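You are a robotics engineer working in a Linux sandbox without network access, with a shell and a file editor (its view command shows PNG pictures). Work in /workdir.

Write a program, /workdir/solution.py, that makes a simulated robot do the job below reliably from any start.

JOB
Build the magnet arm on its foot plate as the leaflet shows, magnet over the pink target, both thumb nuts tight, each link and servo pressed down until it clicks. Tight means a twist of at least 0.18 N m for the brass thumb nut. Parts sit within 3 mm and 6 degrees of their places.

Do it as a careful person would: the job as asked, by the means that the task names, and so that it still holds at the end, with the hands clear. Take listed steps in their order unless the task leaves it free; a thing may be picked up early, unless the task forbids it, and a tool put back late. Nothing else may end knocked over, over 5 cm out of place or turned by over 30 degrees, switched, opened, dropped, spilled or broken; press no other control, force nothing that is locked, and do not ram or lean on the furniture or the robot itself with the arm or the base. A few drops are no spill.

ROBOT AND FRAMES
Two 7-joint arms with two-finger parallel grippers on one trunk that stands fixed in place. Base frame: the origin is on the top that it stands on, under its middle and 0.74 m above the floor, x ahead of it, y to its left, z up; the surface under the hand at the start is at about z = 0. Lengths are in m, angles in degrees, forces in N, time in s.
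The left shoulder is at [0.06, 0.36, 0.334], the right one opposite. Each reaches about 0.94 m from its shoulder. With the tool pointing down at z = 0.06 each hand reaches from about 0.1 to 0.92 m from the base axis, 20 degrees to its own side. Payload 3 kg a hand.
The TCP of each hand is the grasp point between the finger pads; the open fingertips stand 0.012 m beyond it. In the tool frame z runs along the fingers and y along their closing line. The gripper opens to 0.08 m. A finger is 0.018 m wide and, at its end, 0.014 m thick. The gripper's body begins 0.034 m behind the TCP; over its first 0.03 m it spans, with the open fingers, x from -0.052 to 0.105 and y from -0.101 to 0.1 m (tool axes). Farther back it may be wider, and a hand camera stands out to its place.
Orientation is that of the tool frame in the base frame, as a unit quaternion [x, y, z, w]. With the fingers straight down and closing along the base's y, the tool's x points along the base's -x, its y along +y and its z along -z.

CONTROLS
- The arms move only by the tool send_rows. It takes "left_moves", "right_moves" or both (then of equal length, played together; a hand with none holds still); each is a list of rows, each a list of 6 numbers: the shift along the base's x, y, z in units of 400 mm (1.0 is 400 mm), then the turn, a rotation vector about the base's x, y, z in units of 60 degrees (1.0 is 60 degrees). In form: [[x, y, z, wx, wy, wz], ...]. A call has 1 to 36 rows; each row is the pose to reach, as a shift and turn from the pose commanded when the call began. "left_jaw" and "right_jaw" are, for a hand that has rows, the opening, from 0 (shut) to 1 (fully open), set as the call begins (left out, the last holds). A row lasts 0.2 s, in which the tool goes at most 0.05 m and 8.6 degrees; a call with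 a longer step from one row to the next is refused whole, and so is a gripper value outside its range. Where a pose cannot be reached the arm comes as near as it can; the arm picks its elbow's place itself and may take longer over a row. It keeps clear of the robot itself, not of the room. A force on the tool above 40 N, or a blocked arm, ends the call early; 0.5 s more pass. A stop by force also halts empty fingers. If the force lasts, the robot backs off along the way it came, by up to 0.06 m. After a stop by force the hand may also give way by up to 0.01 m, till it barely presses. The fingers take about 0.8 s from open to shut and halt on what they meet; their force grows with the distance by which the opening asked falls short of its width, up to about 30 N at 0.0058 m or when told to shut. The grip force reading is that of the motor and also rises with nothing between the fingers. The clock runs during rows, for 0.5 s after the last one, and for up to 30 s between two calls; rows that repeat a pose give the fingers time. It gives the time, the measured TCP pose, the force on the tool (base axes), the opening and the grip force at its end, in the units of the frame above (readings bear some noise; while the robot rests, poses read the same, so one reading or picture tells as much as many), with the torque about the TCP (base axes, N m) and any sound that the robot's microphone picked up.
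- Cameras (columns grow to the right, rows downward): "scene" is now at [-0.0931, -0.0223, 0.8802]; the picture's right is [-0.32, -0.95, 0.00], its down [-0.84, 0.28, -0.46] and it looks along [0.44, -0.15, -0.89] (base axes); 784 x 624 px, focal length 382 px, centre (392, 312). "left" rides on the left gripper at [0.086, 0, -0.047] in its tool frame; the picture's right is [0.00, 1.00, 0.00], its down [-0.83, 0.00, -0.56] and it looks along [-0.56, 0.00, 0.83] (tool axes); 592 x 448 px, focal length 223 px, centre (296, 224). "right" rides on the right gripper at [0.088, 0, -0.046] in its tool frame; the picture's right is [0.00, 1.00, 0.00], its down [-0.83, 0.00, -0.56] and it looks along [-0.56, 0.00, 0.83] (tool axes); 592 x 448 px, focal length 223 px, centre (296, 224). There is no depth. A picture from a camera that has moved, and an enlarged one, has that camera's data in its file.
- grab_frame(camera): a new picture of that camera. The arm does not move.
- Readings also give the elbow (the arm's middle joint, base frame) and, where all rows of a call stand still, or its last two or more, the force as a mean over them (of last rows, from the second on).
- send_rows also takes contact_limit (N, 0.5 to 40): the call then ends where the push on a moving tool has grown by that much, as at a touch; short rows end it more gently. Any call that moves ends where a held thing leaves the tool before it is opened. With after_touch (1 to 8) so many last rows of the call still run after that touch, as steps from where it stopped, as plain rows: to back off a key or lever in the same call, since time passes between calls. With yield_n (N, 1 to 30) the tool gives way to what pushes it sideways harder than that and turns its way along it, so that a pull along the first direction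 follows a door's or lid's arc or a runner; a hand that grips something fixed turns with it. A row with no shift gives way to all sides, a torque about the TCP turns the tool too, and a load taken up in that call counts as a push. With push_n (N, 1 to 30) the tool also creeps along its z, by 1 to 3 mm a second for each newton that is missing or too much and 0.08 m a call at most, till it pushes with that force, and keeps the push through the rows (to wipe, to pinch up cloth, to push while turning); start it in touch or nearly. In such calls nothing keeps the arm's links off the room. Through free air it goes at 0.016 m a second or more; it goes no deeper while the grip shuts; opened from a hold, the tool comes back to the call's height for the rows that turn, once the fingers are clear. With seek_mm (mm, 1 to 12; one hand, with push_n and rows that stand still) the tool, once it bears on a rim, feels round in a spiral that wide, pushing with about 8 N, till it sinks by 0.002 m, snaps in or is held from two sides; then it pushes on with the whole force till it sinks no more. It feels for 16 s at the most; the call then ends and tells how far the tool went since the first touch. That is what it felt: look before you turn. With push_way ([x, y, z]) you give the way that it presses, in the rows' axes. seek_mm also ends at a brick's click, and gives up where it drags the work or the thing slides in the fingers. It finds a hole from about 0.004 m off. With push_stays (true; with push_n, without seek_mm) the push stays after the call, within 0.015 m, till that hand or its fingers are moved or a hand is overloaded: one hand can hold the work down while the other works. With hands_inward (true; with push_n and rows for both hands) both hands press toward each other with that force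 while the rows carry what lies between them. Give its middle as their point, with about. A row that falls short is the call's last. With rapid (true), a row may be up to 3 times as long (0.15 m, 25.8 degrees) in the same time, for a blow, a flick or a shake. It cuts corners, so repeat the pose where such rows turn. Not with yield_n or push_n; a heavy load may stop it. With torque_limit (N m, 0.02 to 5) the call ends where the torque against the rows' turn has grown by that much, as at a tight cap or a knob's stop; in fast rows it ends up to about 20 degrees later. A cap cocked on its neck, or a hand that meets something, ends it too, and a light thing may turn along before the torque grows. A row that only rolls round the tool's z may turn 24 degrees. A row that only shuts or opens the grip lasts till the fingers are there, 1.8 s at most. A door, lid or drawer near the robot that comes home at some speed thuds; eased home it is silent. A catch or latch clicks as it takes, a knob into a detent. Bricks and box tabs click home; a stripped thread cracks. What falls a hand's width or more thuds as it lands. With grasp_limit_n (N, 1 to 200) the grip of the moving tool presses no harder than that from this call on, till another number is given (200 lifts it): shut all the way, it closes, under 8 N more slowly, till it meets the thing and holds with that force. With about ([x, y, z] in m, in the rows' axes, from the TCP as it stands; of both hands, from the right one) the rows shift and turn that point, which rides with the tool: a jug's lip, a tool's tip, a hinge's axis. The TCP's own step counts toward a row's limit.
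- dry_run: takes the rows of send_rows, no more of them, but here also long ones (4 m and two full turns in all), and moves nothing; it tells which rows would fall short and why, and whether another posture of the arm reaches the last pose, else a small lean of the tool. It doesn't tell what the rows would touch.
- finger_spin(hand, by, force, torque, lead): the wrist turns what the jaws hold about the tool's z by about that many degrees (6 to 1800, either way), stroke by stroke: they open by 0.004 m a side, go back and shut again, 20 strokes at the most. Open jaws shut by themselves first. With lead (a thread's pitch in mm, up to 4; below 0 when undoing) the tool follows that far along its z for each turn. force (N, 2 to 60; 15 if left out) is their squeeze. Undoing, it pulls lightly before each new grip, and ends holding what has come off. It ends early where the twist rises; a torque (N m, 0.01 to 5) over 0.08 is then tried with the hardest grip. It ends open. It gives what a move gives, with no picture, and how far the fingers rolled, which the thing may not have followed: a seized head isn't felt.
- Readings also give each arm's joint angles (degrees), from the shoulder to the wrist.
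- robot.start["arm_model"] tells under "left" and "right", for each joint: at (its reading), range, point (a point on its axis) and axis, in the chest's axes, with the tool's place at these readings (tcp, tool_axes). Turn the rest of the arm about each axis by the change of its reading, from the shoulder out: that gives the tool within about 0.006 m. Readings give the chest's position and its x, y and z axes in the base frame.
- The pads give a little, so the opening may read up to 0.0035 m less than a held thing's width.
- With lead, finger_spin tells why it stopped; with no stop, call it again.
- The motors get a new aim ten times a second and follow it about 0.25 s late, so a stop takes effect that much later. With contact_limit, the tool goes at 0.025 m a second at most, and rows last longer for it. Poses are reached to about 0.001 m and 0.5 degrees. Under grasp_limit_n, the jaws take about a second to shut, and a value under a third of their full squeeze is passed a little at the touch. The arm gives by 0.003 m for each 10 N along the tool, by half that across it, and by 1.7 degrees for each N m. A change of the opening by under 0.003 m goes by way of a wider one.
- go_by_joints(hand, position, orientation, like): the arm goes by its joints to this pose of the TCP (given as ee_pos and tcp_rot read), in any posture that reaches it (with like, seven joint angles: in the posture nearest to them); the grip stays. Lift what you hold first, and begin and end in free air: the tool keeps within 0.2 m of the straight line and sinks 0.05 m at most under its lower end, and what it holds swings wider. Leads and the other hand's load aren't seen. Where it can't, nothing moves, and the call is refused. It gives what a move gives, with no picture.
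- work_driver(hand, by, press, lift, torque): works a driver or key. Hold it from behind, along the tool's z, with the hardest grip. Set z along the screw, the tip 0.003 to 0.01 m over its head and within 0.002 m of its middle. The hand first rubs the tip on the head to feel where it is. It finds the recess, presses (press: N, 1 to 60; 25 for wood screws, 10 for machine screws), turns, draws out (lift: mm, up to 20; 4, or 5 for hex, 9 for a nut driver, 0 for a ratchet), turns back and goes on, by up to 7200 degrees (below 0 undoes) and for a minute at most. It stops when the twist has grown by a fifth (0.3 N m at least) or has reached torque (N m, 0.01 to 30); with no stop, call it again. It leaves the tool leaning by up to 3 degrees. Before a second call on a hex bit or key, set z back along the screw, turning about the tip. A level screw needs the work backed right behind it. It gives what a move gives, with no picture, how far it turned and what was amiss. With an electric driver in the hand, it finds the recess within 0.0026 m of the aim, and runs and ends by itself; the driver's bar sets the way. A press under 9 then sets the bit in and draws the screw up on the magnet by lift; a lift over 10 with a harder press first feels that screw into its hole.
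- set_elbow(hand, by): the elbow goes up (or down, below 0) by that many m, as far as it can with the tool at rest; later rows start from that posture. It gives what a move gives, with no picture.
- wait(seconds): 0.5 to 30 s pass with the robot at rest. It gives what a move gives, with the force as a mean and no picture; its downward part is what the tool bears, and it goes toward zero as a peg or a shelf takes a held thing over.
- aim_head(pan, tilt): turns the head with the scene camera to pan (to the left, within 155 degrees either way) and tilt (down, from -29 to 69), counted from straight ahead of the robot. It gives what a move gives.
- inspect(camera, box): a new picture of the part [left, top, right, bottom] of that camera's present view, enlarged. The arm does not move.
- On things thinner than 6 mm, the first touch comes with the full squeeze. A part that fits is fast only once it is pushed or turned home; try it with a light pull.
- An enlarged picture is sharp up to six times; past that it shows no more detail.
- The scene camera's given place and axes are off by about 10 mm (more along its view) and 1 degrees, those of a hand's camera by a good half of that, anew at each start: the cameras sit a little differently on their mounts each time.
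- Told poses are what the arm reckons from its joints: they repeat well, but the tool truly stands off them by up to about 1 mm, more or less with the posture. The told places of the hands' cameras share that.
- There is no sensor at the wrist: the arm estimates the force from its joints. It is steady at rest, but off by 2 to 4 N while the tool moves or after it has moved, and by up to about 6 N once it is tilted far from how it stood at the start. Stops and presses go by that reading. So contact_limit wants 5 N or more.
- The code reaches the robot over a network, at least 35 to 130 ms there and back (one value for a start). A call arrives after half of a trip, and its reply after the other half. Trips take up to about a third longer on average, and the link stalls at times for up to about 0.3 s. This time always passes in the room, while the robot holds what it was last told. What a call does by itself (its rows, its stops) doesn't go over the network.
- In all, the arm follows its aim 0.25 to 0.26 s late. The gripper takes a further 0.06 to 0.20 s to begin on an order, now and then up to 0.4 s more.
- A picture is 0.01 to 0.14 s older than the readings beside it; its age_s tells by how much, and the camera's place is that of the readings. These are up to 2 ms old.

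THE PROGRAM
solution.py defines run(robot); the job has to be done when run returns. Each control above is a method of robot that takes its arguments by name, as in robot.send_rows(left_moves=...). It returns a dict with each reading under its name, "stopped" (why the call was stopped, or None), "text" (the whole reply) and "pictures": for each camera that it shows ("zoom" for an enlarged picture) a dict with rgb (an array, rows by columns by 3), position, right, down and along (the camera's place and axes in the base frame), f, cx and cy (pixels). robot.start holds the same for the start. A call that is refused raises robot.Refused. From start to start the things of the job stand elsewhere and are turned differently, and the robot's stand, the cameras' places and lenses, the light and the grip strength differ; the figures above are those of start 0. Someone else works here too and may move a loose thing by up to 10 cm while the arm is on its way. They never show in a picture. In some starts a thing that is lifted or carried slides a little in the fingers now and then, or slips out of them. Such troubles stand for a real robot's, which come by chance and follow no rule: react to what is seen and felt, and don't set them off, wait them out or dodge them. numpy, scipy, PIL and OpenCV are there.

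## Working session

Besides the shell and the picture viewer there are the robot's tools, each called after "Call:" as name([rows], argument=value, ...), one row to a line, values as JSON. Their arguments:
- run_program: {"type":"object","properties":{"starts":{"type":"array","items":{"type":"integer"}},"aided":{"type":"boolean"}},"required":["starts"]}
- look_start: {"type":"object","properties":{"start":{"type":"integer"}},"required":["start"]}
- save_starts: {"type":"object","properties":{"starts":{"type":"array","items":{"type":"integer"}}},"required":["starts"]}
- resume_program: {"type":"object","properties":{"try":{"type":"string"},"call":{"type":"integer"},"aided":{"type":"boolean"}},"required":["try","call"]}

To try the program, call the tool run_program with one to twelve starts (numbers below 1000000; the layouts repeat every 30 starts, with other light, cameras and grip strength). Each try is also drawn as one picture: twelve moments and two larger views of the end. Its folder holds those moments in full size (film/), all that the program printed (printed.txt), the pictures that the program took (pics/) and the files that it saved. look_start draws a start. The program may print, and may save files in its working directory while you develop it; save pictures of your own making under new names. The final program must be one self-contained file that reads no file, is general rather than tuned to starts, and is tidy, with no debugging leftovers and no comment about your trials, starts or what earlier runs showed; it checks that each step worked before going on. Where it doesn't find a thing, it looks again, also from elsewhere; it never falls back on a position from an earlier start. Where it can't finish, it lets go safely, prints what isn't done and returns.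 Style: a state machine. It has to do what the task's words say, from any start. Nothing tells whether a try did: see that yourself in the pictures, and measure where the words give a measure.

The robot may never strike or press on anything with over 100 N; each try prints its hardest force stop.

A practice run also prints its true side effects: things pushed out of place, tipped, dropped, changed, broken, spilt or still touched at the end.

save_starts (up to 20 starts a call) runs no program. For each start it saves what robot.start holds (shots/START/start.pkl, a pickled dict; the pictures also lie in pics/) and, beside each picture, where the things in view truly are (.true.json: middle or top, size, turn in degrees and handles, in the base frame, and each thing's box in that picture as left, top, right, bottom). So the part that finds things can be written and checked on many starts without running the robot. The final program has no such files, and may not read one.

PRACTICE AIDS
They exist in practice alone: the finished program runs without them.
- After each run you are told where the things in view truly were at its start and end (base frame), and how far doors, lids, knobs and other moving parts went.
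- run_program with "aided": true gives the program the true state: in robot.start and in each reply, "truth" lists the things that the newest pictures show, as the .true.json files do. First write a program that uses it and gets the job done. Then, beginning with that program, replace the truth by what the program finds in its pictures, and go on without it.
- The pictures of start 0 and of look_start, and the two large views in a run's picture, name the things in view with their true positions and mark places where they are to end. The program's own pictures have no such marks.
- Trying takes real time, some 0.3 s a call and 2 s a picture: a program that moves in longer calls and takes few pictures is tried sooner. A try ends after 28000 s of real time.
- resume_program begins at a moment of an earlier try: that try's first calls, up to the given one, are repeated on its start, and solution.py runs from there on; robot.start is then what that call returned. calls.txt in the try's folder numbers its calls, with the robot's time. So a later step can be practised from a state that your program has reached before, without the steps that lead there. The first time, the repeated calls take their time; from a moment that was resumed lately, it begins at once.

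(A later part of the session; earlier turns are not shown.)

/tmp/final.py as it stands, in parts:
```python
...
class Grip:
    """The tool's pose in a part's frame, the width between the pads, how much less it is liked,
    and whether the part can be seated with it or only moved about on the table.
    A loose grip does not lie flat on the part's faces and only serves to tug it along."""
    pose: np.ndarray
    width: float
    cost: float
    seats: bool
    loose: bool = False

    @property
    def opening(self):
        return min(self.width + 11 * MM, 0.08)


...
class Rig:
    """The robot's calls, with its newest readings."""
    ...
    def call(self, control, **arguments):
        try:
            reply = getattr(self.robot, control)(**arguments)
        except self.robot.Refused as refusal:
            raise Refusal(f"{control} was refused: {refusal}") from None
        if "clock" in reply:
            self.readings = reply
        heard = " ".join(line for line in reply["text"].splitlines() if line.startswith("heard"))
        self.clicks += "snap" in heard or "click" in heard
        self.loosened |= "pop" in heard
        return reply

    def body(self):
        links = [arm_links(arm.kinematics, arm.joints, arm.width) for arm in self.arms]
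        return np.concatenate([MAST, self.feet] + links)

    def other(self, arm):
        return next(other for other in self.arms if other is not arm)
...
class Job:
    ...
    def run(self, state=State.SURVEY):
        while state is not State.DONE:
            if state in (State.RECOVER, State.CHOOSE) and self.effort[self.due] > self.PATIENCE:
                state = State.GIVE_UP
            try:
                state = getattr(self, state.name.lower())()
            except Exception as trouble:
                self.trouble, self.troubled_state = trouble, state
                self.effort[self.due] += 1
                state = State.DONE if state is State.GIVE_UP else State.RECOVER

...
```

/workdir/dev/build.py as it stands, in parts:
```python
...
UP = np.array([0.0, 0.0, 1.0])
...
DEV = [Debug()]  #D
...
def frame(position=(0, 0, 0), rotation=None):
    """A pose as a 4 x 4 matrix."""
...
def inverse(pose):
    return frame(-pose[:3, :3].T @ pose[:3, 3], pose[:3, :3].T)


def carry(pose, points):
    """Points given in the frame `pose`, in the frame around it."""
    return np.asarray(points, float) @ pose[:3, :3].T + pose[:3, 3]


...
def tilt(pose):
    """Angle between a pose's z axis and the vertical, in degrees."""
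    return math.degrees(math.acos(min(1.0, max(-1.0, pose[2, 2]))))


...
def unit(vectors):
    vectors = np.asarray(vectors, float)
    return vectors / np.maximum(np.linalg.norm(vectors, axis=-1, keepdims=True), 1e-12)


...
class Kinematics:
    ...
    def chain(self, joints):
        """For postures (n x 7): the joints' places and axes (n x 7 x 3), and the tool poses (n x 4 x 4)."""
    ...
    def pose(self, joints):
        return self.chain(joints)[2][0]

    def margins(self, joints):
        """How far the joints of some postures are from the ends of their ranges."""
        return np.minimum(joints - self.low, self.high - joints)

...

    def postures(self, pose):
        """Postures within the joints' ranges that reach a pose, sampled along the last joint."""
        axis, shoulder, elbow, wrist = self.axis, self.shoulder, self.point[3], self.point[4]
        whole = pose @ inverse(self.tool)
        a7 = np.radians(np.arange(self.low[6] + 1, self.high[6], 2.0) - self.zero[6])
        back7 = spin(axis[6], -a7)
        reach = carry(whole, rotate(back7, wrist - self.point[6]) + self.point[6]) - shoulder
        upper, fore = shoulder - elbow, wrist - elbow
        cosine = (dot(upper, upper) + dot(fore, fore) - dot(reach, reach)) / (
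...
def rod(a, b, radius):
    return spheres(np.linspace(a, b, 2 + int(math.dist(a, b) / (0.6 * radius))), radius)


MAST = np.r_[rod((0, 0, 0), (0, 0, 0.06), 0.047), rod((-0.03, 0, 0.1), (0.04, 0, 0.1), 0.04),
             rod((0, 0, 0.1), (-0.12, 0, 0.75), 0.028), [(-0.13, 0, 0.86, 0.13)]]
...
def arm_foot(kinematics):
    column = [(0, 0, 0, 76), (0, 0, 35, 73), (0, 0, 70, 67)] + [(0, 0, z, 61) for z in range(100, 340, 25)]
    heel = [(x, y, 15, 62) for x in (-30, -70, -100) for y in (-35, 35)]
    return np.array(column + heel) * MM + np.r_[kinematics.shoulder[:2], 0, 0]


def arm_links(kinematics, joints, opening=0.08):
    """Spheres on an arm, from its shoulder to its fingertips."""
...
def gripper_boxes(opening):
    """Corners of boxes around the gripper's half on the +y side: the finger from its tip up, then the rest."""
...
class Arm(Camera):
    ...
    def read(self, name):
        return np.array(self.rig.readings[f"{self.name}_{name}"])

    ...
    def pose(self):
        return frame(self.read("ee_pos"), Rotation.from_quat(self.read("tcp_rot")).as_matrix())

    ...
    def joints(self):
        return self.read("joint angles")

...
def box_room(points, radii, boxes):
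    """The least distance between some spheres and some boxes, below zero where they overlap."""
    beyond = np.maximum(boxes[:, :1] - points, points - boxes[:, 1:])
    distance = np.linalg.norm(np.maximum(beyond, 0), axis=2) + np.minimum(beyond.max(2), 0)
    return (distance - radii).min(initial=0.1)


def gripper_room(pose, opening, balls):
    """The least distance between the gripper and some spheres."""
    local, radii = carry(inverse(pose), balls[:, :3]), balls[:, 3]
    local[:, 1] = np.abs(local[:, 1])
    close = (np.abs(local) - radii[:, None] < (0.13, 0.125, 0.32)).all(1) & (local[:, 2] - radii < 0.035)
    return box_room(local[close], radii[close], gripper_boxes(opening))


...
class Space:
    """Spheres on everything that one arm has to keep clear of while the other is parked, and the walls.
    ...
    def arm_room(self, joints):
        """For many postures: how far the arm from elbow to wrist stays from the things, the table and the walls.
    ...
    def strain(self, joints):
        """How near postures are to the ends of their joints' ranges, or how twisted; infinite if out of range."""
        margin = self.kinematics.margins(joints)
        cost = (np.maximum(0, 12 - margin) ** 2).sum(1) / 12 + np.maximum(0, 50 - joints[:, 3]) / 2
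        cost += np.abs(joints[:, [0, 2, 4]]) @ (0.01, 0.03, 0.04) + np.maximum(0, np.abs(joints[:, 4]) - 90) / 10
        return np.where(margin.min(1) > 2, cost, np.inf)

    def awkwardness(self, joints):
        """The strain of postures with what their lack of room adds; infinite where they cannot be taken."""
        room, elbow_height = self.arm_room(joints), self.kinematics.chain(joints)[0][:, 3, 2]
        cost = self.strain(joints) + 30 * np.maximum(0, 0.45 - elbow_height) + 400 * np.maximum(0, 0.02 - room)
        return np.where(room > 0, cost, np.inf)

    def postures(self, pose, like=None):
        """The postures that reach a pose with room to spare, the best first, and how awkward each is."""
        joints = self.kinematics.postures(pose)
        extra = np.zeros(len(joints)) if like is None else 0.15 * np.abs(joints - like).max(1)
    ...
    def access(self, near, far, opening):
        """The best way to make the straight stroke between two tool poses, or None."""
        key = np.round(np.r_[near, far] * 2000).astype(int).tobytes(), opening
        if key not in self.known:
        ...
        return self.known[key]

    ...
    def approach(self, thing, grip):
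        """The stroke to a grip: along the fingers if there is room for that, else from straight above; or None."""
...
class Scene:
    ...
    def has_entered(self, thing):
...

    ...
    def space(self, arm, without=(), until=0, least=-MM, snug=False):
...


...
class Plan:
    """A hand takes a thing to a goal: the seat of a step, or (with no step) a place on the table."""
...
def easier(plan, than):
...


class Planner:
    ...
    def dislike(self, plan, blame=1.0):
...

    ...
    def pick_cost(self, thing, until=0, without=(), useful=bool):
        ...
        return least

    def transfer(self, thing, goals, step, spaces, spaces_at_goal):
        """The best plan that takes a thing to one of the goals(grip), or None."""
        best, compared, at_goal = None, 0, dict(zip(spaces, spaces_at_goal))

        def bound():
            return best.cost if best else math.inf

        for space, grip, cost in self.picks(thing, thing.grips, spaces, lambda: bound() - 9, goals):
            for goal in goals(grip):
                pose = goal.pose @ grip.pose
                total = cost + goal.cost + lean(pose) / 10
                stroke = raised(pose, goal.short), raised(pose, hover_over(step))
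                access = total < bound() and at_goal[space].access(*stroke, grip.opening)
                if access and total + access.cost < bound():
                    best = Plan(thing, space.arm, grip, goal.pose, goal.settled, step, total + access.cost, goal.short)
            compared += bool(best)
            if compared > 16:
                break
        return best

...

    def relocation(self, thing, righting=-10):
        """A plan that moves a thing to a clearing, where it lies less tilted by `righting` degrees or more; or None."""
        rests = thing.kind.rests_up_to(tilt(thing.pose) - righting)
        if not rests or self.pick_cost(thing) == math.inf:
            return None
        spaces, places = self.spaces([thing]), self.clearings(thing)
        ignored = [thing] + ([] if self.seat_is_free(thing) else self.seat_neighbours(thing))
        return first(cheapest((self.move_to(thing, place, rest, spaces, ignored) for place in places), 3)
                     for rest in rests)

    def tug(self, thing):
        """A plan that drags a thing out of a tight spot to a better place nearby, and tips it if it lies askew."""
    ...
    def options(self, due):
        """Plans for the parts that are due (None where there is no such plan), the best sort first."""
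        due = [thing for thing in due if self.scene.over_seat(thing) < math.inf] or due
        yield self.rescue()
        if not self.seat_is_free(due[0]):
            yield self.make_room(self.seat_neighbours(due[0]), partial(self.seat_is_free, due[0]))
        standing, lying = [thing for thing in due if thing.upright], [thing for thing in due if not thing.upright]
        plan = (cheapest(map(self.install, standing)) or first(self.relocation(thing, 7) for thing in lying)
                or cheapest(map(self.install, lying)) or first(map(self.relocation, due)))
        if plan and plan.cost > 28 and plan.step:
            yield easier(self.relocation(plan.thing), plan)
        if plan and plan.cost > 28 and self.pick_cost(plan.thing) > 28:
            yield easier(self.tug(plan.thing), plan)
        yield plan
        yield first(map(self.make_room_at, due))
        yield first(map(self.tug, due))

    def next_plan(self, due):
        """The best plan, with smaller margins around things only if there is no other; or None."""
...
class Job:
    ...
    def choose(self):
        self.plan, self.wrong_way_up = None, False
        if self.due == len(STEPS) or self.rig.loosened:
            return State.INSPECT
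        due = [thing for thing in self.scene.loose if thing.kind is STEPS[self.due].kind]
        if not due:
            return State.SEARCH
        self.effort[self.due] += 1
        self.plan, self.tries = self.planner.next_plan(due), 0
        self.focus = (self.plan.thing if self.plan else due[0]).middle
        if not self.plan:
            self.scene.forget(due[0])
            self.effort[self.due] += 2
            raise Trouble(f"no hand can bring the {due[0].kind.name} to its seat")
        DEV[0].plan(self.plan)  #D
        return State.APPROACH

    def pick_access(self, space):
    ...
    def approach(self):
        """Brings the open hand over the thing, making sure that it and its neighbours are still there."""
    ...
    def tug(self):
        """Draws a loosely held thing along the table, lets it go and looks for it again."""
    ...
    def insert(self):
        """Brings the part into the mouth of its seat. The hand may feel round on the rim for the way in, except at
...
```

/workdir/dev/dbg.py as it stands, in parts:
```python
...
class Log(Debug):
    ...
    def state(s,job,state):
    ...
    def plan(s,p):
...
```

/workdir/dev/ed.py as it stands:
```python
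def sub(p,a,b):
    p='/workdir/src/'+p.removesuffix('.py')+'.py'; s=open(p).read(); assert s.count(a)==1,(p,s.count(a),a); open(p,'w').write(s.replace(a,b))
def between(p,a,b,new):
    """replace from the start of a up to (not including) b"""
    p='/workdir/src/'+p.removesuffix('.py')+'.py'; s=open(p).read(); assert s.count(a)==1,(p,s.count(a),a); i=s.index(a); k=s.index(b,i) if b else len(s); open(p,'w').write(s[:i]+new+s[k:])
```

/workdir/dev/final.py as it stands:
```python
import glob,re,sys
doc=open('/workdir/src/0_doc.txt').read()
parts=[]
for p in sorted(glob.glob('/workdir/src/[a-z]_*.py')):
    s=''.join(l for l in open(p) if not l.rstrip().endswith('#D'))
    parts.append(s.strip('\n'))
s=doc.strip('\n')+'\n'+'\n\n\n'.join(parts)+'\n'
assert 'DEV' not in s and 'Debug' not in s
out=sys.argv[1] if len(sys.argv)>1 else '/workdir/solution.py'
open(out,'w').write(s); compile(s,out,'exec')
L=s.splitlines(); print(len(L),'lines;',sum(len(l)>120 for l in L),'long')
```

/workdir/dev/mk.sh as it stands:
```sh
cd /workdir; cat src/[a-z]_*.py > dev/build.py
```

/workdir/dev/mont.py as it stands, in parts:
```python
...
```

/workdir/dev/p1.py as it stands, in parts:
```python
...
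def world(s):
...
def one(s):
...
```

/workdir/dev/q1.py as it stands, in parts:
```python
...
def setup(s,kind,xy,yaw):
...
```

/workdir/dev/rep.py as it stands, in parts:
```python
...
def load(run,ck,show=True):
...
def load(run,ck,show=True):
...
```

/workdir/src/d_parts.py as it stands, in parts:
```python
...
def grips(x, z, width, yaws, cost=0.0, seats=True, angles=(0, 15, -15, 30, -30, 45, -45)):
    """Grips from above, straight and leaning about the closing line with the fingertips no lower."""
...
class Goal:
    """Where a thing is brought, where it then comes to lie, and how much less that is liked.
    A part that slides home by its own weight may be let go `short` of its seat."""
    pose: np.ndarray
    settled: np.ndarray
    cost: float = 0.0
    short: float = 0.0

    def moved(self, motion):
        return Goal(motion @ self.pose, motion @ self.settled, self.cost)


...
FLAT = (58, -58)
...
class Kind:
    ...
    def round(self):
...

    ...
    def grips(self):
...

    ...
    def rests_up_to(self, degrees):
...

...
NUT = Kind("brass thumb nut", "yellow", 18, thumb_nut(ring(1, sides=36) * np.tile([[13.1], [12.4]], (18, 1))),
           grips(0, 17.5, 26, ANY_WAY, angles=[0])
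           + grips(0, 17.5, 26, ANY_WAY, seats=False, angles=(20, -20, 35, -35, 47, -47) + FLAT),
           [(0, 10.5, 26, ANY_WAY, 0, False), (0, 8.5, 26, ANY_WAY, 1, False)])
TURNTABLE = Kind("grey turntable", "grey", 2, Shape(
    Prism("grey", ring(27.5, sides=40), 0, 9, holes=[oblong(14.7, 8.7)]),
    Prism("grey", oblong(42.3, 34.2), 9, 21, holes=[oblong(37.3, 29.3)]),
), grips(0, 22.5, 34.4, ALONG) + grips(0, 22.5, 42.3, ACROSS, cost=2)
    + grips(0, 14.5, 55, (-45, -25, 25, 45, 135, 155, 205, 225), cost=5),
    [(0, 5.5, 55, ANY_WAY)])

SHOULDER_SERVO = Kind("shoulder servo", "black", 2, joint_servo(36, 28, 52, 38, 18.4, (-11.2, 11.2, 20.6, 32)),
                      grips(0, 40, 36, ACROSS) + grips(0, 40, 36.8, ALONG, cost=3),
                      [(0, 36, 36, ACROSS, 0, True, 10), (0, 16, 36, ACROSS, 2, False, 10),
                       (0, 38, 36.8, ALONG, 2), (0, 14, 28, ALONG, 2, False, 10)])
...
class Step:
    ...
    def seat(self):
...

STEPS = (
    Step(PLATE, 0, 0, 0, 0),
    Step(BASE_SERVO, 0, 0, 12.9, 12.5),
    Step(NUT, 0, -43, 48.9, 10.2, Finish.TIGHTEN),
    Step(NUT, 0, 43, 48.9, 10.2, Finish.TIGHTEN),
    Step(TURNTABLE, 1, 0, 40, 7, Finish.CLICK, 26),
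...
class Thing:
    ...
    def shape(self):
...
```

View /workdir/runs/039_start238/film.png

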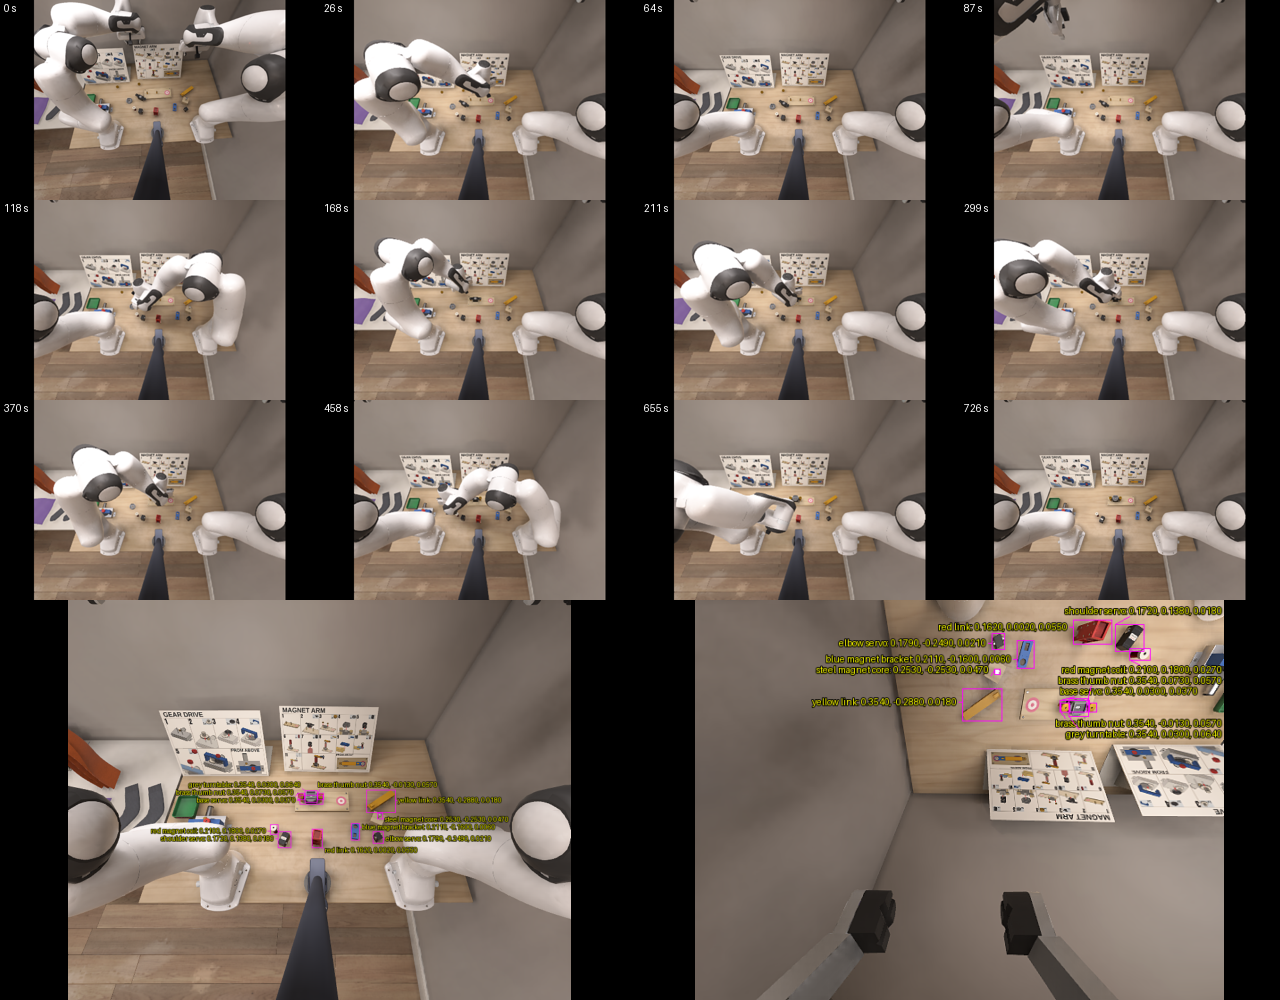

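```bash
cd /workdir/dev; python - <<'EOF'
import pickle
t=pickle.load(open('ty.pkl','rb')); t[28]=t[21]=.03; pickle.dump(t,open('ty.pkl','wb'))
EOF
sleep 150; cat /tmp/q2.txt
```

```text
(29, (0.08, -0.024)) brass thumb nut ('right', True, np.float64(6.3), array([-0.63, -0.45, -0.63]), np.float64(25.5), False, [0.18, 0.01, 0.0]) 0.3 9
(29, (0.08, -0.024)) brass thumb nut ('left', True, np.float64(8.3), array([-0.63, -0.4 , -0.67]), np.float64(27.4), False, [0.2, 0.03, 0.0]) 0.0 11
(29, (0.08, -0.024)) brass thumb nut ('right', True, np.float64(5.9), array([-0.62, -0.48, -0.61]), np.float64(35.8), False, [0.18, 0.01, 0.0]) 1.0 4
(29, (0.066, -0.028)) None None 0.0 10
(29, (0.066, -0.028)) None None 0.0 9
(29, (0.066, -0.028)) None None 0.0 10
(27, (0.028, 0.106)) grey turntable ('left', False, 0.0, array([ 0.11, -0.23, -0.97]), np.float64(38.2), True, [0.355, 0.03, 0.053]) 1.0 6
(27, (0.028, 0.106)) grey turntable ('right', False, 5, array([ 0.55, -0.44, -0.71]), np.float64(38.6), True, [0.355, 0.03, 0.053]) 1.0 6
(27, (0.028, 0.106)) grey turntable ('right', True, np.float64(7.4), array([-0.29, -0.13, -0.95]), np.float64(30.3), False, [0.14, -0.03, 0.0]) 1.0 10
('reseat', 0) red link ('right', False, 5, array([-0.85,  0.  , -0.53]), np.float64(35.9), True, [0.355, -0.17, 0.088]) 1.0 26
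('reseat', 3) red link ('left', False, 4, array([-0.  ,  0.85, -0.53]), np.float64(36.1), True, [0.355, 0.08, 0.088]) 1.0 22
('reseat', 5) red link ('right', False, 4, array([ 0.  , -0.85, -0.53]), np.float64(36.2), True, [0.355, -0.07, 0.088]) 1.0 26
```

View /tmp/m.png

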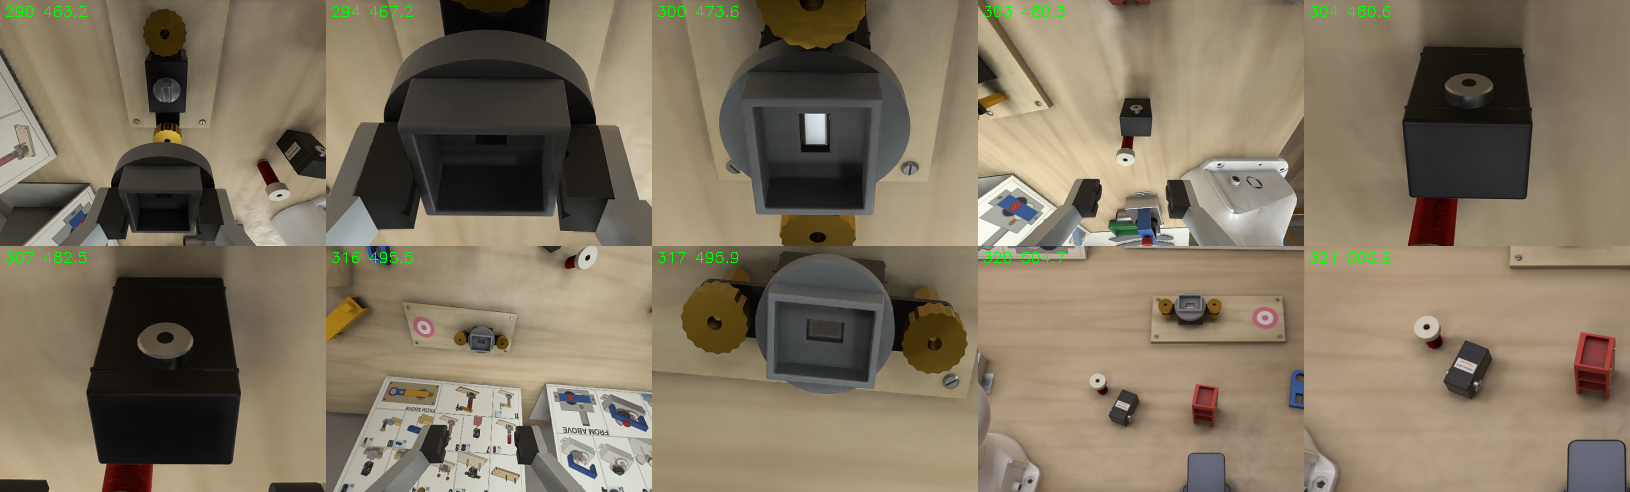

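```bash
cd /workdir/dev; cat > srv.py <<'EOF'
# keeps the pinches cached between experiments
import socket,sys,io,traceback,contextlib,os,time
from q1 import *
G=globals()
while True:
    if os.path.exists('/tmp/job.py'):
        code=open('/tmp/job.py').read(); os.remove('/tmp/job.py')
        with open('/tmp/job.out','w',buffering=1) as f, contextlib.redirect_stdout(f):
            try: exec(code,G)
            except BaseException: print(traceback.format_exc())
            print('DONE')
    time.sleep(.3)
EOF
cat > job.sh <<'EOF'
rm -f /tmp/job.out; cat > /tmp/job.tmp; mv /tmp/job.tmp /tmp/job.py; for i in $(seq 1 ${1:-500}); do sleep 1; grep -q '^DONE' /tmp/job.out 2>/dev/null && break; done; cat /tmp/job.out
EOF
cat > /tmp/e.py <<'EOF'
import sys; sys.path.insert(0,'/workdir/dev')
from ed import *
sub('d_parts','angles=(20, -20, 35, -35, 47, -47) + FLAT','angles=(20, -20, 40, -40, 53, -53)')
EOF
python /tmp/e.py; sh mk.sh; export OMP_NUM_THREADS=1 OPENBLAS_NUM_THREADS=1; (nohup python -B srv.py > /tmp/srv.txt 2>&1 &); sh job.sh <<'EOF'
def clear(j,n):
    sc=j.scene
    while len(sc.built)<n:
        k=STEPS[len(sc.built)].kind; sc.loose=[t for t in sc.loose if t.kind is not k]; sc.built.append(Thing(k,sc.seat(len(sc.built))))
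def selfd(kin,q):
    P,A,T=(r[0] for r in kin.chain(q)); sh,_,up,el,wr,_,fl=P
    own=np.r_[rod(sh-.065*A[1],sh+.065*A[1],.066),rod(sh,up,.07),rod(up,el,.075)]
    col=arm_foot(kin); hand=arm_links(kin,q)
    fore=np.r_[rod(wr,fl,.06),rod(fl,carry(T,(0,0,-.1)),.055)]
    d=lambda a,b:(cdist(a[:,:3],b[:,:3])-a[:,3:]-b[:,3]).min()
    return np.round(np.array([gripper_room(T,.05,own),gripper_room(T,.05,col),d(fore,own),d(fore,col),d(fore,MAST)])*1000)
def go(j,th,tag=''):
    t=time.process_time(); p=j.planner.next_plan([th]); print(tag,p and p.thing.kind.name,p and (p.arm.name,p.grip.loose,round(p.grip.cost,1),np.round((p.thing.pose@p.grip.pose)[:3,2],2),round(p.cost,1),bool(p.step),np.round(p.goal[:3,3],3).tolist()),j.scene.caution,round(time.process_time()-t),flush=True)
    if p:
        sp=j.scene.space(p.arm,[p.thing]); a=sp.approach(p.thing,p.grip); print('    ',round(a.cost,1),np.round(a.far[:3,3],3),np.round(a.joints),selfd(p.arm.kinematics,a.joints),np.round(p.arm.kinematics.margins(a.joints[None])[0]))
    return p
j,R=world(28); clear(j,5); sc=j.scene; sc.loose=[t for t in sc.loose if t.kind is not SHOULDER_SERVO]
z=unit(np.array([-.88,.47,0])); T=frame((0,0,0),np.c_[UP,np.cross(z,UP),z]); T=frame(np.array([.172,.138,.018])-carry(T,SHOULDER_SERVO.shape.middle))@T
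th=Thing(SHOULDER_SERVO,T); sc.loose.append(th); sc.fallen.add(SHOULDER_SERVO)
for k in range(4):
    p=go(j,th)
    if p: j.planner.dislike(p)
j,R,th=setup(27,TURNTABLE,(.028,.106),116)
for k in range(3):
    p=go(j,th)
    if p: j.planner.dislike(p)
EOF
```

```text
 shoulder servo ('left', False, 5.3, array([ 0.23, -0.12, -0.97]), np.float64(48.7), False, [0.339, 0.251, 0.006]) 1.0 17
     24.3 [0.145 0.153 0.073] [-18. -15. 118. 167. 142.  -1. -69.] [-9. 53. 67. 84. 47.] [146.  84.  46.   7.  22.  32. 140.]
 shoulder servo ('left', False, 2.0, array([ 0.23, -0.12, -0.97]), np.float64(61.5), False, [0.379, 0.211, 0.006]) 1.0 4
     26.6 [0.149 0.15  0.07 ] [157.  16. -60. 166. 144.  -1. -73.] [-4. 55. 74. 87. 45.] [  7.  83. 104.   8.  20.  32. 136.]
 shoulder servo ('left', False, 2.0, array([ 0.44, -0.24, -0.87]), np.float64(67.0), False, [0.339, 0.37, 0.006]) 1.0 5
     39.8 [0.16  0.145 0.101] [   7.  -26.   76.  169. -154.   -0.   30.] [-23.  37.  51.  79. 101.] [157.  73.  88.   5.  10.  33.  89.]
 shoulder servo ('left', False, 4.0, array([ 0.23, -0.12, -0.97]), np.float64(72.7), False, [0.279, 0.31, 0.006]) 1.0 7
     27.1 [0.148 0.151 0.074] [-19. -15. 118. 167. 141.  -2. -69.] [-8. 55. 68. 87. 47.] [145.  84.  46.   7.  23.  31. 140.]
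 red magnet coil ('right', False, 0.0, array([-0., -0., -1.]), np.float64(2.0), False, [0.38, 0.23, 0.0]) 1.0 4
     0.8 [0.442 0.039 0.146] [ 45.  17.   1. 127.  -1.  36. -90.] [100. 100. 258. 344. 322.] [119.  82. 163.  47. 163.  69. 119.]
 red magnet coil ('right', False, 0.0, array([ 0.,  0., -1.]), np.float64(4.0), False, [0.36, 0.29, 0.0]) 1.0 4
     0.8 [0.442 0.039 0.146] [ 45.  17.   1. 127.  -1.  36.  90.] [100. 100. 258. 344. 322.] [119.  82. 163.  47. 163.  69.  29.]
 red magnet coil ('left', False, 0.0, array([-0.25,  0.06, -0.97]), np.float64(5.0), False, [0.36, 0.41, 0.0]) 1.0 6
     1.0 [0.466 0.034 0.144] [ 23.  19.  14. 123.   2.  53.  23.] [100. 100. 258. 365. 373.] [141.  80. 150.  51. 162.  86.  96.]
DONE
```

```bash
cd /workdir; cat runs/03[4-7]*/log.txt | grep -i "refus\|fall short\|did not get\|cannot get to\|fell short" | cut -c1-260 | sed 's/^[0-9]* [0-9]*s *//' | sort | uniq -c | sort -rn | head -30; sed -n 1,60p src/b_kinematics.py
```

```text
      7 refused go_by_joints
      6 TROUBLE the right hand did not get through: stopped in row 4 (right hand): the arm was blocked (forearm on something outside); the commanded pose is now the measured one
      1 TROUBLE the left hand cannot get to the blue magnet bracket this way
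# ---------------------------------------------------------------- kinematics

def spin(axis, angles):
    """Rotation matrices about one axis, for an array of angles (radians)."""
    x, y, z = axis
    k = np.array([(0, -z, y), (z, 0, -x), (-y, x, 0)])
    angles = np.asarray(angles)[..., None, None]
    return np.eye(3) + np.sin(angles) * k + (1 - np.cos(angles)) * (k @ k)


def rotate(matrices, vectors):
    return (matrices @ vectors[..., None])[..., 0]


def angle_about(axis, a, b):
    """The turn about `axis` that takes direction a to direction b."""
    return np.arctan2(dot(np.cross(a, b), axis), dot(a, b) - dot(a, axis) * dot(b, axis))


def two_angles(first, second, a, b, branch):
    """Turns about two square axes with spin(first) spin(second) a = b; nan where none exist."""
    along_first, along_second = dot(b, first), dot(a, second)
    with np.errstate(invalid="ignore"):
        across = branch * np.sqrt(dot(a, a) - along_first ** 2 - along_second ** 2)
    between = (along_first[..., None] * first + along_second[..., None] * second
               + across[..., None] * np.cross(first, second))
    return angle_about(first, between, b), angle_about(second, a, between)


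class Kinematics:
    """One arm's joints, from the model that the robot reports. Angles are in degrees."""

    def __init__(self, model, chest):
        self.zero = np.array(model["at"])
        self.low, self.high = np.array(model["range"]).T
        self.point = carry(chest, model["point"])
        self.axis = unit(np.array(model["axis"]) @ chest[:3, :3].T)
        self.tool = chest @ frame(model["tcp"], np.array(model["tool_axes"]).T)
        self.shoulder = self.point[0]

    def chain(self, joints):
        """For postures (n x 7): the joints' places and axes (n x 7 x 3), and the tool poses (n x 4 x 4)."""
        angles = np.radians(np.atleast_2d(joints) - self.zero)
        moved = np.tile(np.eye(4), (len(angles), 1, 1))
        places, axes = [], []
        for k in range(7):
            places.append(moved[:, :3, :3] @ self.point[k] + moved[:, :3, 3])
            axes.append(moved[:, :3, :3] @ self.axis[k])
            step = np.tile(np.eye(4), (len(angles), 1, 1))
            step[:, :3, :3] = spin(self.axis[k], angles[:, k])
            step[:, :3, 3] = self.point[k] - step[:, :3, :3] @ self.point[k]
            moved = moved @ step
        return np.stack(places, 1), np.stack(axes, 1), moved @ self.tool

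    def pose(self, joints):
        return self.chain(joints)[2][0]

    def margins(self, joints):
        """How far the joints of some postures are from the ends of their ranges."""
        return np.minimum(joints - self.low, self.high - joints)
```

```bash
cd /workdir; ls runs/037_start198 | head; cat dev/rep.py | head -40; grep -n "def call" -A16 dev/dbg.py
```

```text
calls.txt
ck
film
film.png
log.txt
ov
pics
printed.txt
rec.pkl
solution.py
"""replay recorded replies offline: job,state=replay(run, 'ck name')"""
from dbg import *
import glob,json
from mont import mont
class Done(BaseException): pass
class Replay:
    class Refused(Exception): pass
    def __init__(s,run,n):
        s.run=run; s.rec={}; f=open(f'{run}/rec.pkl','rb')
        try:
            while True: r=pickle.load(f); s.rec[r[0]]=r
        except EOFError: pass
        files=sorted(glob.glob(f'{run}/pics/*.png'),key=lambda p:int(os.path.basename(p).split('_')[0])); s.files={}; want=[(k,c) for k,r in sorted(s.rec.items()) if k>min(s.rec) and r[3] for c in r[3]['pictures']]
        s.files=dict(zip(want[::-1],files[::-1]))
        s.n=n; s.start=s.reply(min(s.rec))
    def reply(s,n):
        r=s.rec[n][3]
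        if r is None: raise s.Refused('recorded')
        r=dict(r); r['pictures']={k:dict(v) for k,v in r['pictures'].items()}
        for k,v in r['pictures'].items():
            g=s.files.get((n,k)) or f'{s.run}/pics/000_{k}.png'
            v['rgb']=cv2.imread(g)[:,:,::-1].copy() if os.path.exists(g) else None
        return r
    def __getattr__(s,control):
        def f(**k):
            s.n+=1
            if s.n not in s.rec or s.rec[s.n][1]!=control: raise Done(f'{s.n} wanted {control} {k}')
            return s.reply(s.n)
        return f
class Show(Log):
    def __init__(s,robot,n):
        s.f=sys.stdout; s.n=n; s.truth=[]; s.r={'clock':0}; s.short=[]; s.troubles=[]; s.k=0; s.fits=[]
    def save(s,*a): pass
    def state(s,job,state): s.log('==',state.name)
    def found(s,camera,view,kind,fit,**k):
        s.fits.append((view,kind,fit)); os.makedirs('/tmp/w/ov',exist_ok=True); d=os.getcwd(); os.chdir('/tmp/w'); Log.found(s,camera,view,kind,fit,**k); os.chdir(d)
def load(run,ck,show=True):
    run='/workdir/runs/'+run; n=int(ck.split('_')[0]); R=Replay(run,n)
    if show: DEV[0]=Show(R,n)
    return loads(open(f'{run}/ck/{ck}.z','rb').read(),R)
45:    def call(s,control,args,reply):
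46-        s.n+=1; s.save(s.n,control,args,reply)
47-        if reply is None: return s.log('  refused',control)
48-        if 'clock' in reply: s.r=reply
49-        if reply.get('truth') and reply.get('pictures'): s.truth=reply['truth']
50-        notes=[l for l in reply['text'].splitlines() if l.startswith('heard') or control in('finger_spin',) and ('roll' in l or 'turn' in l)]
51-        if reply.get('stopped') or notes: s.log('  ',control,{k:v for k,v in args.items() if 'moves' not in k and k not in('position','like','orientation')},reply.get('stopped'),*notes)
52-    def true(s,name,centre):
53-        T=s.truth['things'] if isinstance(s.truth,dict) else s.truth
54-        T=[t for t in T if t['name']==name]
55-        return min(T,key=lambda t:math.dist(t['centre'],centre)) if T else None
56-    def found(s,camera,view,kind,fit,**k):
57-        real={CORE_IN_BLOCK:BLOCK}.get(kind,kind); c=carry(fit.pose,real.shape.middle); t=s.true('drilled wood block' if real is BLOCK else kind.name,c); e=''
58-        if t:
59-            w=360/min(kind.folds,12); e=f"err {fmt((c-t['centre'])*1000)} yaw {(heading(fit.pose)-t['yaw']+w/2)%w-w/2:.1f}"+(f" truetilt {t['tilt']}" if t['tilt'] else '')
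60-        s.k+=1; name=f"{s.n:04d}_{s.k%10}_{kind.name.split()[0]}"
61-        s.log(' fit',camera.name,kind.name,f'score {fit.score:.2f} n{fit.count} px/mm {view.scale(c)/1000:.1f} at',c,f'{heading(fit.pose):.1f} tilt {math.degrees(math.acos(np.clip(fit.pose[2,2],-1,1))):.1f}',e,*[f'{a} {fmt(b)}' for a,b in k.items()])
```

```bash
cd /workdir/dev; sh job.sh <<'EOF'
import glob
j,R=world(28); K={a.name:a.kinematics for a in j.rig.arms}
def feats(kin,q):
    P,A,T=(r[0] for r in kin.chain(np.array(q))); sh,_,up,el,wr,_,fl=P
    B=gripper_boxes(.05)
    def room(balls,boxes):
        l=carry(inverse(T),balls[:,:3]); l[:,1]=np.abs(l[:,1]); return box_room(l,balls[:,3],boxes)
    fore=np.r_[rod(el,wr,.06),rod(wr-.07*A[5],wr+.07*A[5],.05)]
    own=np.r_[rod(sh-.065*A[1],sh+.065*A[1],.066),rod(sh,up,.07),rod(up,el,.075)]
    wrist=np.r_[rod(wr-.07*A[5],wr+.07*A[5],.06),rod(wr,fl,.06),rod(fl,carry(T,(0,0,-.1)),.055)]
    d=lambda a,b:(cdist(a[:,:3],b[:,:3])-a[:,3:]-b[:,3]).min()
    return np.round(1000*np.array([room(fore,B[:-1]),room(own,B[:-1]),d(wrist,own),d(wrist,arm_foot(kin)),d(wrist,MAST)]))
ok=[];bad=[]
for f in sorted(glob.glob('/workdir/runs/03[3-7]*/rec.pkl')):
    h=open(f,'rb'); last=None
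    try:
        while True:
            r=pickle.load(h)
            if r[1]=='go_by_joints':
                a=r[2]
                if r[3] is None: bad.append((f[14:26],r[0],a['hand'],np.round(a['like']),feats(K[a['hand']],a['like']),last and np.round(last[a['hand']+'_joint angles'])))
            if r[3] and 'clock' in r[3]:
                last=r[3]
                if r[1] in('go_by_joints','send_rows'):
                    for hd in K:
                        if r[2].get('hand')==hd or hd+'_moves' in r[2]:
                            q=np.array(last[hd+'_joint angles'])
                            if q[3]>135 or q[5]<35: ok.append(np.r_[q,feats(K[hd],q)])
    except EOFError: pass
ok=np.array(ok); print(len(ok)); np.set_printoptions(suppress=True,linewidth=200)
for b in bad: print(*b)
for c in (5,7,8,9,10):
    print('col',c,np.percentile(ok[:,c],[0,.1,.5,1,3,10]).round())
print(np.percentile(ok[:,3],[90,97,99,99.9,100]))
for q in ([-18,-15,118,167,142,-1,-69],[157,16,-60,166,144,-1,-73],[7,-26,76,169,-154,0,30]): print(feats(K['left'],q))
print(K['left'].low,K['left'].high)
j,R,th=setup(27,TURNTABLE,(.028,.106),116); j.planner.rescue=lambda:None
for k in range(3):
    p=go(j,th)
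    if p:
        j.planner.dislike(p); a=j.scene.space(p.arm,[p.thing]).approach(p.thing,p.grip); print(feats(p.arm.kinematics,a.joints))
EOF
```

```text
12596
036_start166 567 left [ 23.  23.  -1. 135.   1.  82.   0.] [ 21. 100. 258. 252. 326.] [  -5.    3.    1.  159.   21.   40. -164.]
036_start166 569 left [ 23.  23.  -1. 135.   1.  82.   0.] [ 21. 100. 258. 252. 326.] [  -6.   -5.    0.  159.   18.   47. -161.]
037_start195 577 left [ 81.   5.  -5. 126. -16.  92. -18.] [ 14. 100. 257. 330.  93.] [  72.    8.    4.  133.   -7.   52. -197.]
037_start195 578 left [ 81.   5.  -5. 126. -16.  92. -18.] [ 14. 100. 257. 330.  93.] [  72.    8.    4.  133.   -7.   52. -197.]
037_start195 580 left [ 81.   5.  -5. 126. -16.  92. -18.] [ 14. 100. 257. 330.  93.] [  71.   -6.    6.  123.   -4.   77. -200.]
037_start196 550 right [   2.   11.   -3.  153.   -4.   30. -186.] [ 21. 100. 198. 202. 385.] [ -3.  17.   1. 140.  14.  67.   8.]
037_start196 624 left [  19.   17.    1.  137.    7.   70. -175.] [ 21. 100. 258. 278. 352.] [ 27.  11.   0. 149. -10.  58.  -5.]
col 5 [-29. -16.  -7.  -0.   7.  13.]
col 7 [-18. -11.  -8.  -8.  -8.  -8.]
col 8 [ 21.  52.  67.  98. 100. 100.]
col 9 [  6.  34.  84. 101. 120. 148.]
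col 10 [ 51.  72. 101. 114. 136. 163.]
[159.3   164.    166.805 171.462 173.8  ]
[-8. 68. 54. 82. 36.]
[-8. 70. 62. 88. 43.]
[ 4. 64. 45. 79. 31.]
[-164.  -99. -164.    6. -164.  -33. -209.] [164.  99. 164. 174. 164. 179. 119.]
 grey turntable ('left', False, 0.0, array([ 0.11, -0.23, -0.97]), np.float64(38.2), True, [0.355, 0.03, 0.053]) 1.0 8
     21.9 [0.022 0.119 0.073] [ 12. -17. 119. 167. 131.   1. -63.] [  2.  67.  73. 103.  56.] [152.  82.  45.   7.  33.  34. 146.]
[-6. 79. 44. 71. 27.]
 grey turntable ('right', False, 5, array([ 0.55, -0.44, -0.71]), np.float64(38.6), True, [0.355, 0.03, 0.053]) 1.0 8
     16.6 [-0.024  0.148  0.081] [-13. -83. 105. 101.  43.  90. -67.] [100. 100. 258. 414. 105.] [151.  16.  59.  73. 121.  89. 142.]
[ -7. 100. 254. 414.  85.]
 grey turntable ('right', True, np.float64(7.4), array([-0.29, -0.13, -0.95]), np.float64(30.3), False, [0.14, -0.03, 0.0]) 1.0 11
     10.6 [0.043 0.115 0.103] [  16.   45.   68.  134.  -37.   45. -111.] [100. 100. 246. 307.  65.] [148.  54.  96.  40. 127.  78.  98.]
[ -8. 100. 210. 276.  32.]
DONE
```

```bash
cd /workdir; cat > /tmp/e.py <<'EOF'
import sys; sys.path.insert(0,'/workdir/dev')
from ed import *
between('h_space','    def awkwardness(self, joints):','    def postures(self','''    def awkwardness(self, joints):
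        """The strain of postures with what their lack of room adds; infinite where they cannot be taken.
        A wrist that is folded back to its own shoulder, or is out behind the table, is shunned."""
        room, places = self.arm_room(joints), self.kinematics.chain(joints)[0]
        fold = np.linalg.norm(places[:, [4, 6], None] - places[:, None, [0, 2]], axis=3).min((1, 2))
        shortfalls = np.c_[0.45 - places[:, 3, 2], 0.02 - room, 0.24 - fold, 0.03 - places[:, 6, 0]]
        return np.where(room > 0, self.strain(joints) + np.maximum(0, shortfalls) @ (30, 400, 400, 150), np.inf)

''')
sub('d_parts','''    + grips(0, 14.5, 55, (-45, -25, 25, 45, 135, 155, 205, 225), cost=5),
''','''    + grips(0, 14.5, 55, (-45, -25, 25, 45, 135, 155, 205, 225), cost=5)
    + grips(0, 14.5, 55, range(10, 360, 20), cost=6, seats=False, angles=(22, -22, 38, -38)),
''')
sub('k_planner','''    short: float = 0.0
    retreat''','''    short: float = 0.0
    pick_cost: float = 0.0
    retreat''')
sub('k_planner','''                    best = Plan(thing, space.arm, grip, goal.pose, goal.settled, step, total + access.cost, goal.short)
''','''                    total += access.cost
                    best = Plan(thing, space.arm, grip, goal.pose, goal.settled, step, total, goal.short, cost)
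''')
between('k_planner','    def relocation(self, thing','        if not rests or self.pick_cost','''    def relocation(self, thing, righting=-10, order=1):
        """A plan that moves a thing to a clearing, where it lies less tilted by `righting` degrees or more; or None.
        The least tilted rests are tried first, or with `order` -1 last."""
        rests = thing.kind.rests_up_to(tilt(thing.pose) - righting)[::order]
''')
sub('k_planner','''        if plan and plan.cost > 28 and self.pick_cost(plan.thing) > 28:
            yield easier(self.tug(plan.thing), plan)
''','''        if plan and plan.pick_cost > 28 and not self.scene.has_entered(plan.thing):
            yield None if plan.thing.upright else easier(self.relocation(plan.thing, order=-1), plan)
            yield easier(self.tug(plan.thing), plan)
''')
sub('k_planner','''        if plan and plan.cost > 28 and plan.step:
''','''        if plan and plan.cost > 28 and plan.step and not self.scene.has_entered(plan.thing):
''')
EOF
python /tmp/e.py; sh dev/mk.sh; cd dev; cat > reload.py <<'EOF'
import re,data,p1,q1
def reload():
    """re-executes the logic modules inside the loaded program, keeping the kinds and their pinches"""
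    import sys
    M=sys.modules[Space.__module__].__dict__
    for m in 'h_space j_scene k_planner l_job'.split():
        f=[p for p in os.listdir('/workdir/src') if p.startswith(m)][0]; exec(open('/workdir/src/'+f).read(),M)
    for d in (p1.__dict__,q1.__dict__,G):
        for n in ('Space','Scene','Planner','Job','Plan','State','Walls','Finder'): d[n]=M[n]
reload()
EOF
sh job.sh <<'EOF'
exec(open('reload.py').read())
import sys; M=sys.modules[Space.__module__].__dict__
TURNTABLE.top_grips=TURNTABLE.top_grips+grips(0, 14.5, 55, range(10, 360, 20), cost=6, seats=False, angles=(22, -22, 38, -38)); TURNTABLE.__dict__.pop('grips',None)
kin=K['left']; P=kin.chain(ok[:,:7])[0]; fold=np.linalg.norm(P[:,[4,6],None]-P[:,None,[0,2]],axis=3).min((1,2)); print(np.percentile(fold,[0,.1,.5,1,3,10,30]).round(3))
P=kin.chain(np.array([[-18,-15,118,167,142,-1,-69],[157,16,-60,166,144,-1,-73],[7,-26,76,169,-154,0,30],[12,-17,119,167,131,1,-63]]))[0]; print(np.linalg.norm(P[:,[4,6],None]-P[:,None,[0,2]],axis=3).round(3).reshape(4,4))
def w28(h=(-.88,.47)):
    j,R=world(28); clear(j,5); sc=j.scene; sc.loose=[t for t in sc.loose if t.kind is not SHOULDER_SERVO]
    z=unit(np.array([*h,0])); T=frame((0,0,0),np.c_[UP,np.cross(z,UP),z]); T=frame(np.array([.172,.138,.018])-carry(T,SHOULDER_SERVO.shape.middle))@T
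    th=Thing(SHOULDER_SERVO,T); sc.loose.append(th); sc.fallen.add(SHOULDER_SERVO); return j,th
j,th=w28()
for k in range(2):
    p=go(j,th)
    if p: j.planner.dislike(p)
for yaw in (116,100):
  j,R,th=setup(27,TURNTABLE,(.028,.106),yaw); j.planner.rescue=lambda:None
  for k in range(2):
    p=go(j,th)
    if p: j.planner.dislike(p)
j,R,th=setup(29,NUT,(.08,-.024),0); j.scene.loose=[t for t in j.scene.loose if t.kind is not NUT or t is th]; j.planner.rescue=lambda:None; go(j,th)
EOF
```

```text
[0.209 0.217 0.239 0.249 0.264 0.295 0.338]
[[0.252 0.434 0.264 0.519]
 [0.258 0.436 0.268 0.52 ]
 [0.241 0.432 0.247 0.515]
 [0.252 0.434 0.277 0.526]]
 shoulder servo ('right', False, 5.3, array([-0.,  0., -1.]), np.float64(14.1), False, [0.317, 0.263, 0.018]) 1.0 11
     7.5 [0.158 0.146 0.116] [ 78.  16.   1. 135.  -1.  30. -72.] [100. 100. 258. 306. 101.] [ 86.  83. 163.  39. 163.  63. 137.]
 shoulder servo ('right', False, 5.3, array([ 0.,  0., -1.]), np.float64(16.4), False, [0.347, 0.253, 0.018]) 1.0 13
     7.6 [0.158 0.146 0.116] [ 81.  16.  -2. 135.   1.  30. 106.] [100. 100. 258. 306. 100.] [ 83.  83. 162.  39. 163.  63.  13.]
 grey turntable ('right', True, np.float64(7.4), array([-0.29, -0.13, -0.95]), np.float64(28.3), False, [0.14, -0.03, 0.0]) 1.0 14
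     10.6 [0.043 0.115 0.103] [  16.   45.   68.  134.  -37.   45. -111.] [100. 100. 246. 307.  65.] [148.  54.  96.  40. 127.  78.  98.]
 grey turntable ('left', False, 5, array([-0.08, -0.24, -0.97]), np.float64(41.6), True, [0.355, 0.03, 0.053]) 1.0 15
     20.8 [0.033 0.119 0.065] [   2.   17.   68.  168. -138.    8.   96.] [ 3. 63. 63. 97. 56.] [162.  82.  96.   6.  26.  41.  23.]
 grey turntable ('left', False, 5, array([-0.07, -0.25, -0.97]), np.float64(42.1), True, [0.355, 0.03, 0.053]) 1.0 15
     21.1 [0.032 0.12  0.065] [   7.   14.   66.  167. -142.    7.  108.] [ 4. 66. 69. 96. 57.] [157.  85.  98.   7.  22.  40.  11.]
 grey turntable ('right', True, 6, array([-0.53, -0.31, -0.79]), np.float64(33.4), False, [0.06, 0.09, 0.0]) 1.0 16
     3.2 [0.078 0.135 0.088] [ 28.  43.  52. 120.  -6.  58.  54.] [100. 100. 258. 373. 101.] [136.  56. 112.  54. 158.  91.  65.]
 brass thumb nut ('right', True, np.float64(6.3), array([-0.63, -0.45, -0.63]), np.float64(25.5), False, [0.18, 0.01, 0.0]) 0.3 10
     11.6 [0.139 0.017 0.078] [ 22.  36.  44. 129.   2.  69.  21.] [100. 100. 258. 319.  78.] [142.  63. 120.  45. 162. 102.  98.]
DONE
```

```bash
cd /workdir; cat > /tmp/e.py <<'EOF'
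import sys; sys.path.insert(0,'/workdir/dev')
from ed import *
sub('h_space','0.24 - fold, 0.03 - places[:, 6, 0]]','0.285 - fold, 0.03 - places[:, 6, 0]]')
sub('h_space','(30, 400, 400, 150)','(30, 400, 300, 150)')
sub('g_rig','''        self.loosened |= "pop" in heard
        return reply
''','''        self.loosened |= "pop" in heard
        if heard:
            self.report(heard)
        return reply

    def report(self, news):
        print(f"{self.readings['clock']:5.0f} s  {news}")
''')
sub('l_job','''                self.trouble, self.troubled_state = trouble, state
''','''                self.rig.report(f"trouble in {state.name}: {trouble}")
                self.trouble, self.troubled_state = trouble, state
''')
sub('l_job','''        DEV[0].plan(self.plan)  #D
''','''        DEV[0].plan(self.plan)  #D
        self.rig.report(self.plan)
''')
sub('k_planner','''    @property
    def hover(self):''','''    def __str__(self):
        deed = "seats" if self.step else "tugs" if self.grip.loose else "moves"
        x, y, _ = self.thing.middle
        return f"the {self.arm.name} hand {deed} the {self.thing.kind.name} from ({x:.3f}, {y:.3f})"

    @property
    def hover(self):''')
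EOF
python /tmp/e.py; sh dev/mk.sh; python -B dev/final.py; awk 'length>120' solution.py | head; python -m pyflakes solution.py 2>&1 | head; cat dev/chk.py; export OMP_NUM_THREADS=1 OPENBLAS_NUM_THREADS=1; cd dev; sh job.sh <<'EOF'
exec(open('reload.py').read())
import p1
Rig.report=lambda s,n: None
for s in (21,27): print(p1.one(s),flush=True)
EOF
```

```text
2953 lines; 0 long
python3.13: No module named pyflakes
"""replay a recorded run through the stripped solution.py and compare every call"""
import sys,glob,os,pickle,cv2,numpy as np,time,traceback
sys.path.insert(0,'/workdir'); import solution
class Done(BaseException): pass
class Replay:
    class Refused(Exception): pass
    def __init__(s,run):
        s.run=run; s.rec={}; f=open(f'{run}/rec.pkl','rb')
        try:
            while True: r=pickle.load(f); s.rec[r[0]]=r
        except EOFError: pass
        files=sorted(glob.glob(f'{run}/pics/*.png'),key=lambda p:int(os.path.basename(p).split('_')[0])); want=[(k,c) for k,r in sorted(s.rec.items()) if k>min(s.rec) and r[3] for c in r[3]['pictures']]
        s.files=dict(zip(want[::-1],files[::-1])); s.n=0; s.start=s.reply(0); s.worst=0
    def reply(s,n):
        r=s.rec[n][3]
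        if r is None: raise s.Refused('recorded')
        r=dict(r); r.pop('truth',None); r['pictures']={k:dict(v) for k,v in r['pictures'].items()}
        for k,v in r['pictures'].items():
            g=s.files.get((n,k)) or f'{s.run}/pics/000_{k}.png'
            v['rgb']=cv2.imread(g)[:,:,::-1].copy()
        return r
    def __getattr__(s,control):
        def f(**k):
            s.n+=1
            if s.n not in s.rec or s.rec[s.n][1]!=control: raise Done(f'{s.n} wanted {control}')
            old=s.rec[s.n][2]
            for a in set(k)|set(old):
                if a not in k or a not in old or np.shape(k[a])!=np.shape(old[a]): raise Done(f'{s.n} {control} differs in {a}')
                if not isinstance(k[a],str): s.worst=max(s.worst,np.abs(np.array(k[a],float)-np.array(old[a],float)).max())
            return s.reply(s.n)
        return f
R=Replay('/workdir/runs/'+sys.argv[1])
try: solution.run(R); print('ran to its end',R.n,'of',max(R.rec))
except Done as d: print('diverged at',d,'of',max(R.rec))
print('largest difference',R.worst,'cpu',round(time.process_time()))
21 29s hops 64 base:r18/15 MOVEred:r1 bras:r7 MOVEbras:l9/20 bras:l2 grey:r2 shou:r3 red:r2 elbo:r4 yell:l9 blue:l2 red:r4 stee:l7
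27 55s hops 79 MOVEred:r1 base:r14/15 bras:r2 bras:l3 MOVEgrey:r28/19 grey:l7/15 shou:r2 red:l8 elbo:l8 yell:r10 blue:l2 red:r3 stee:l11
DONE
```

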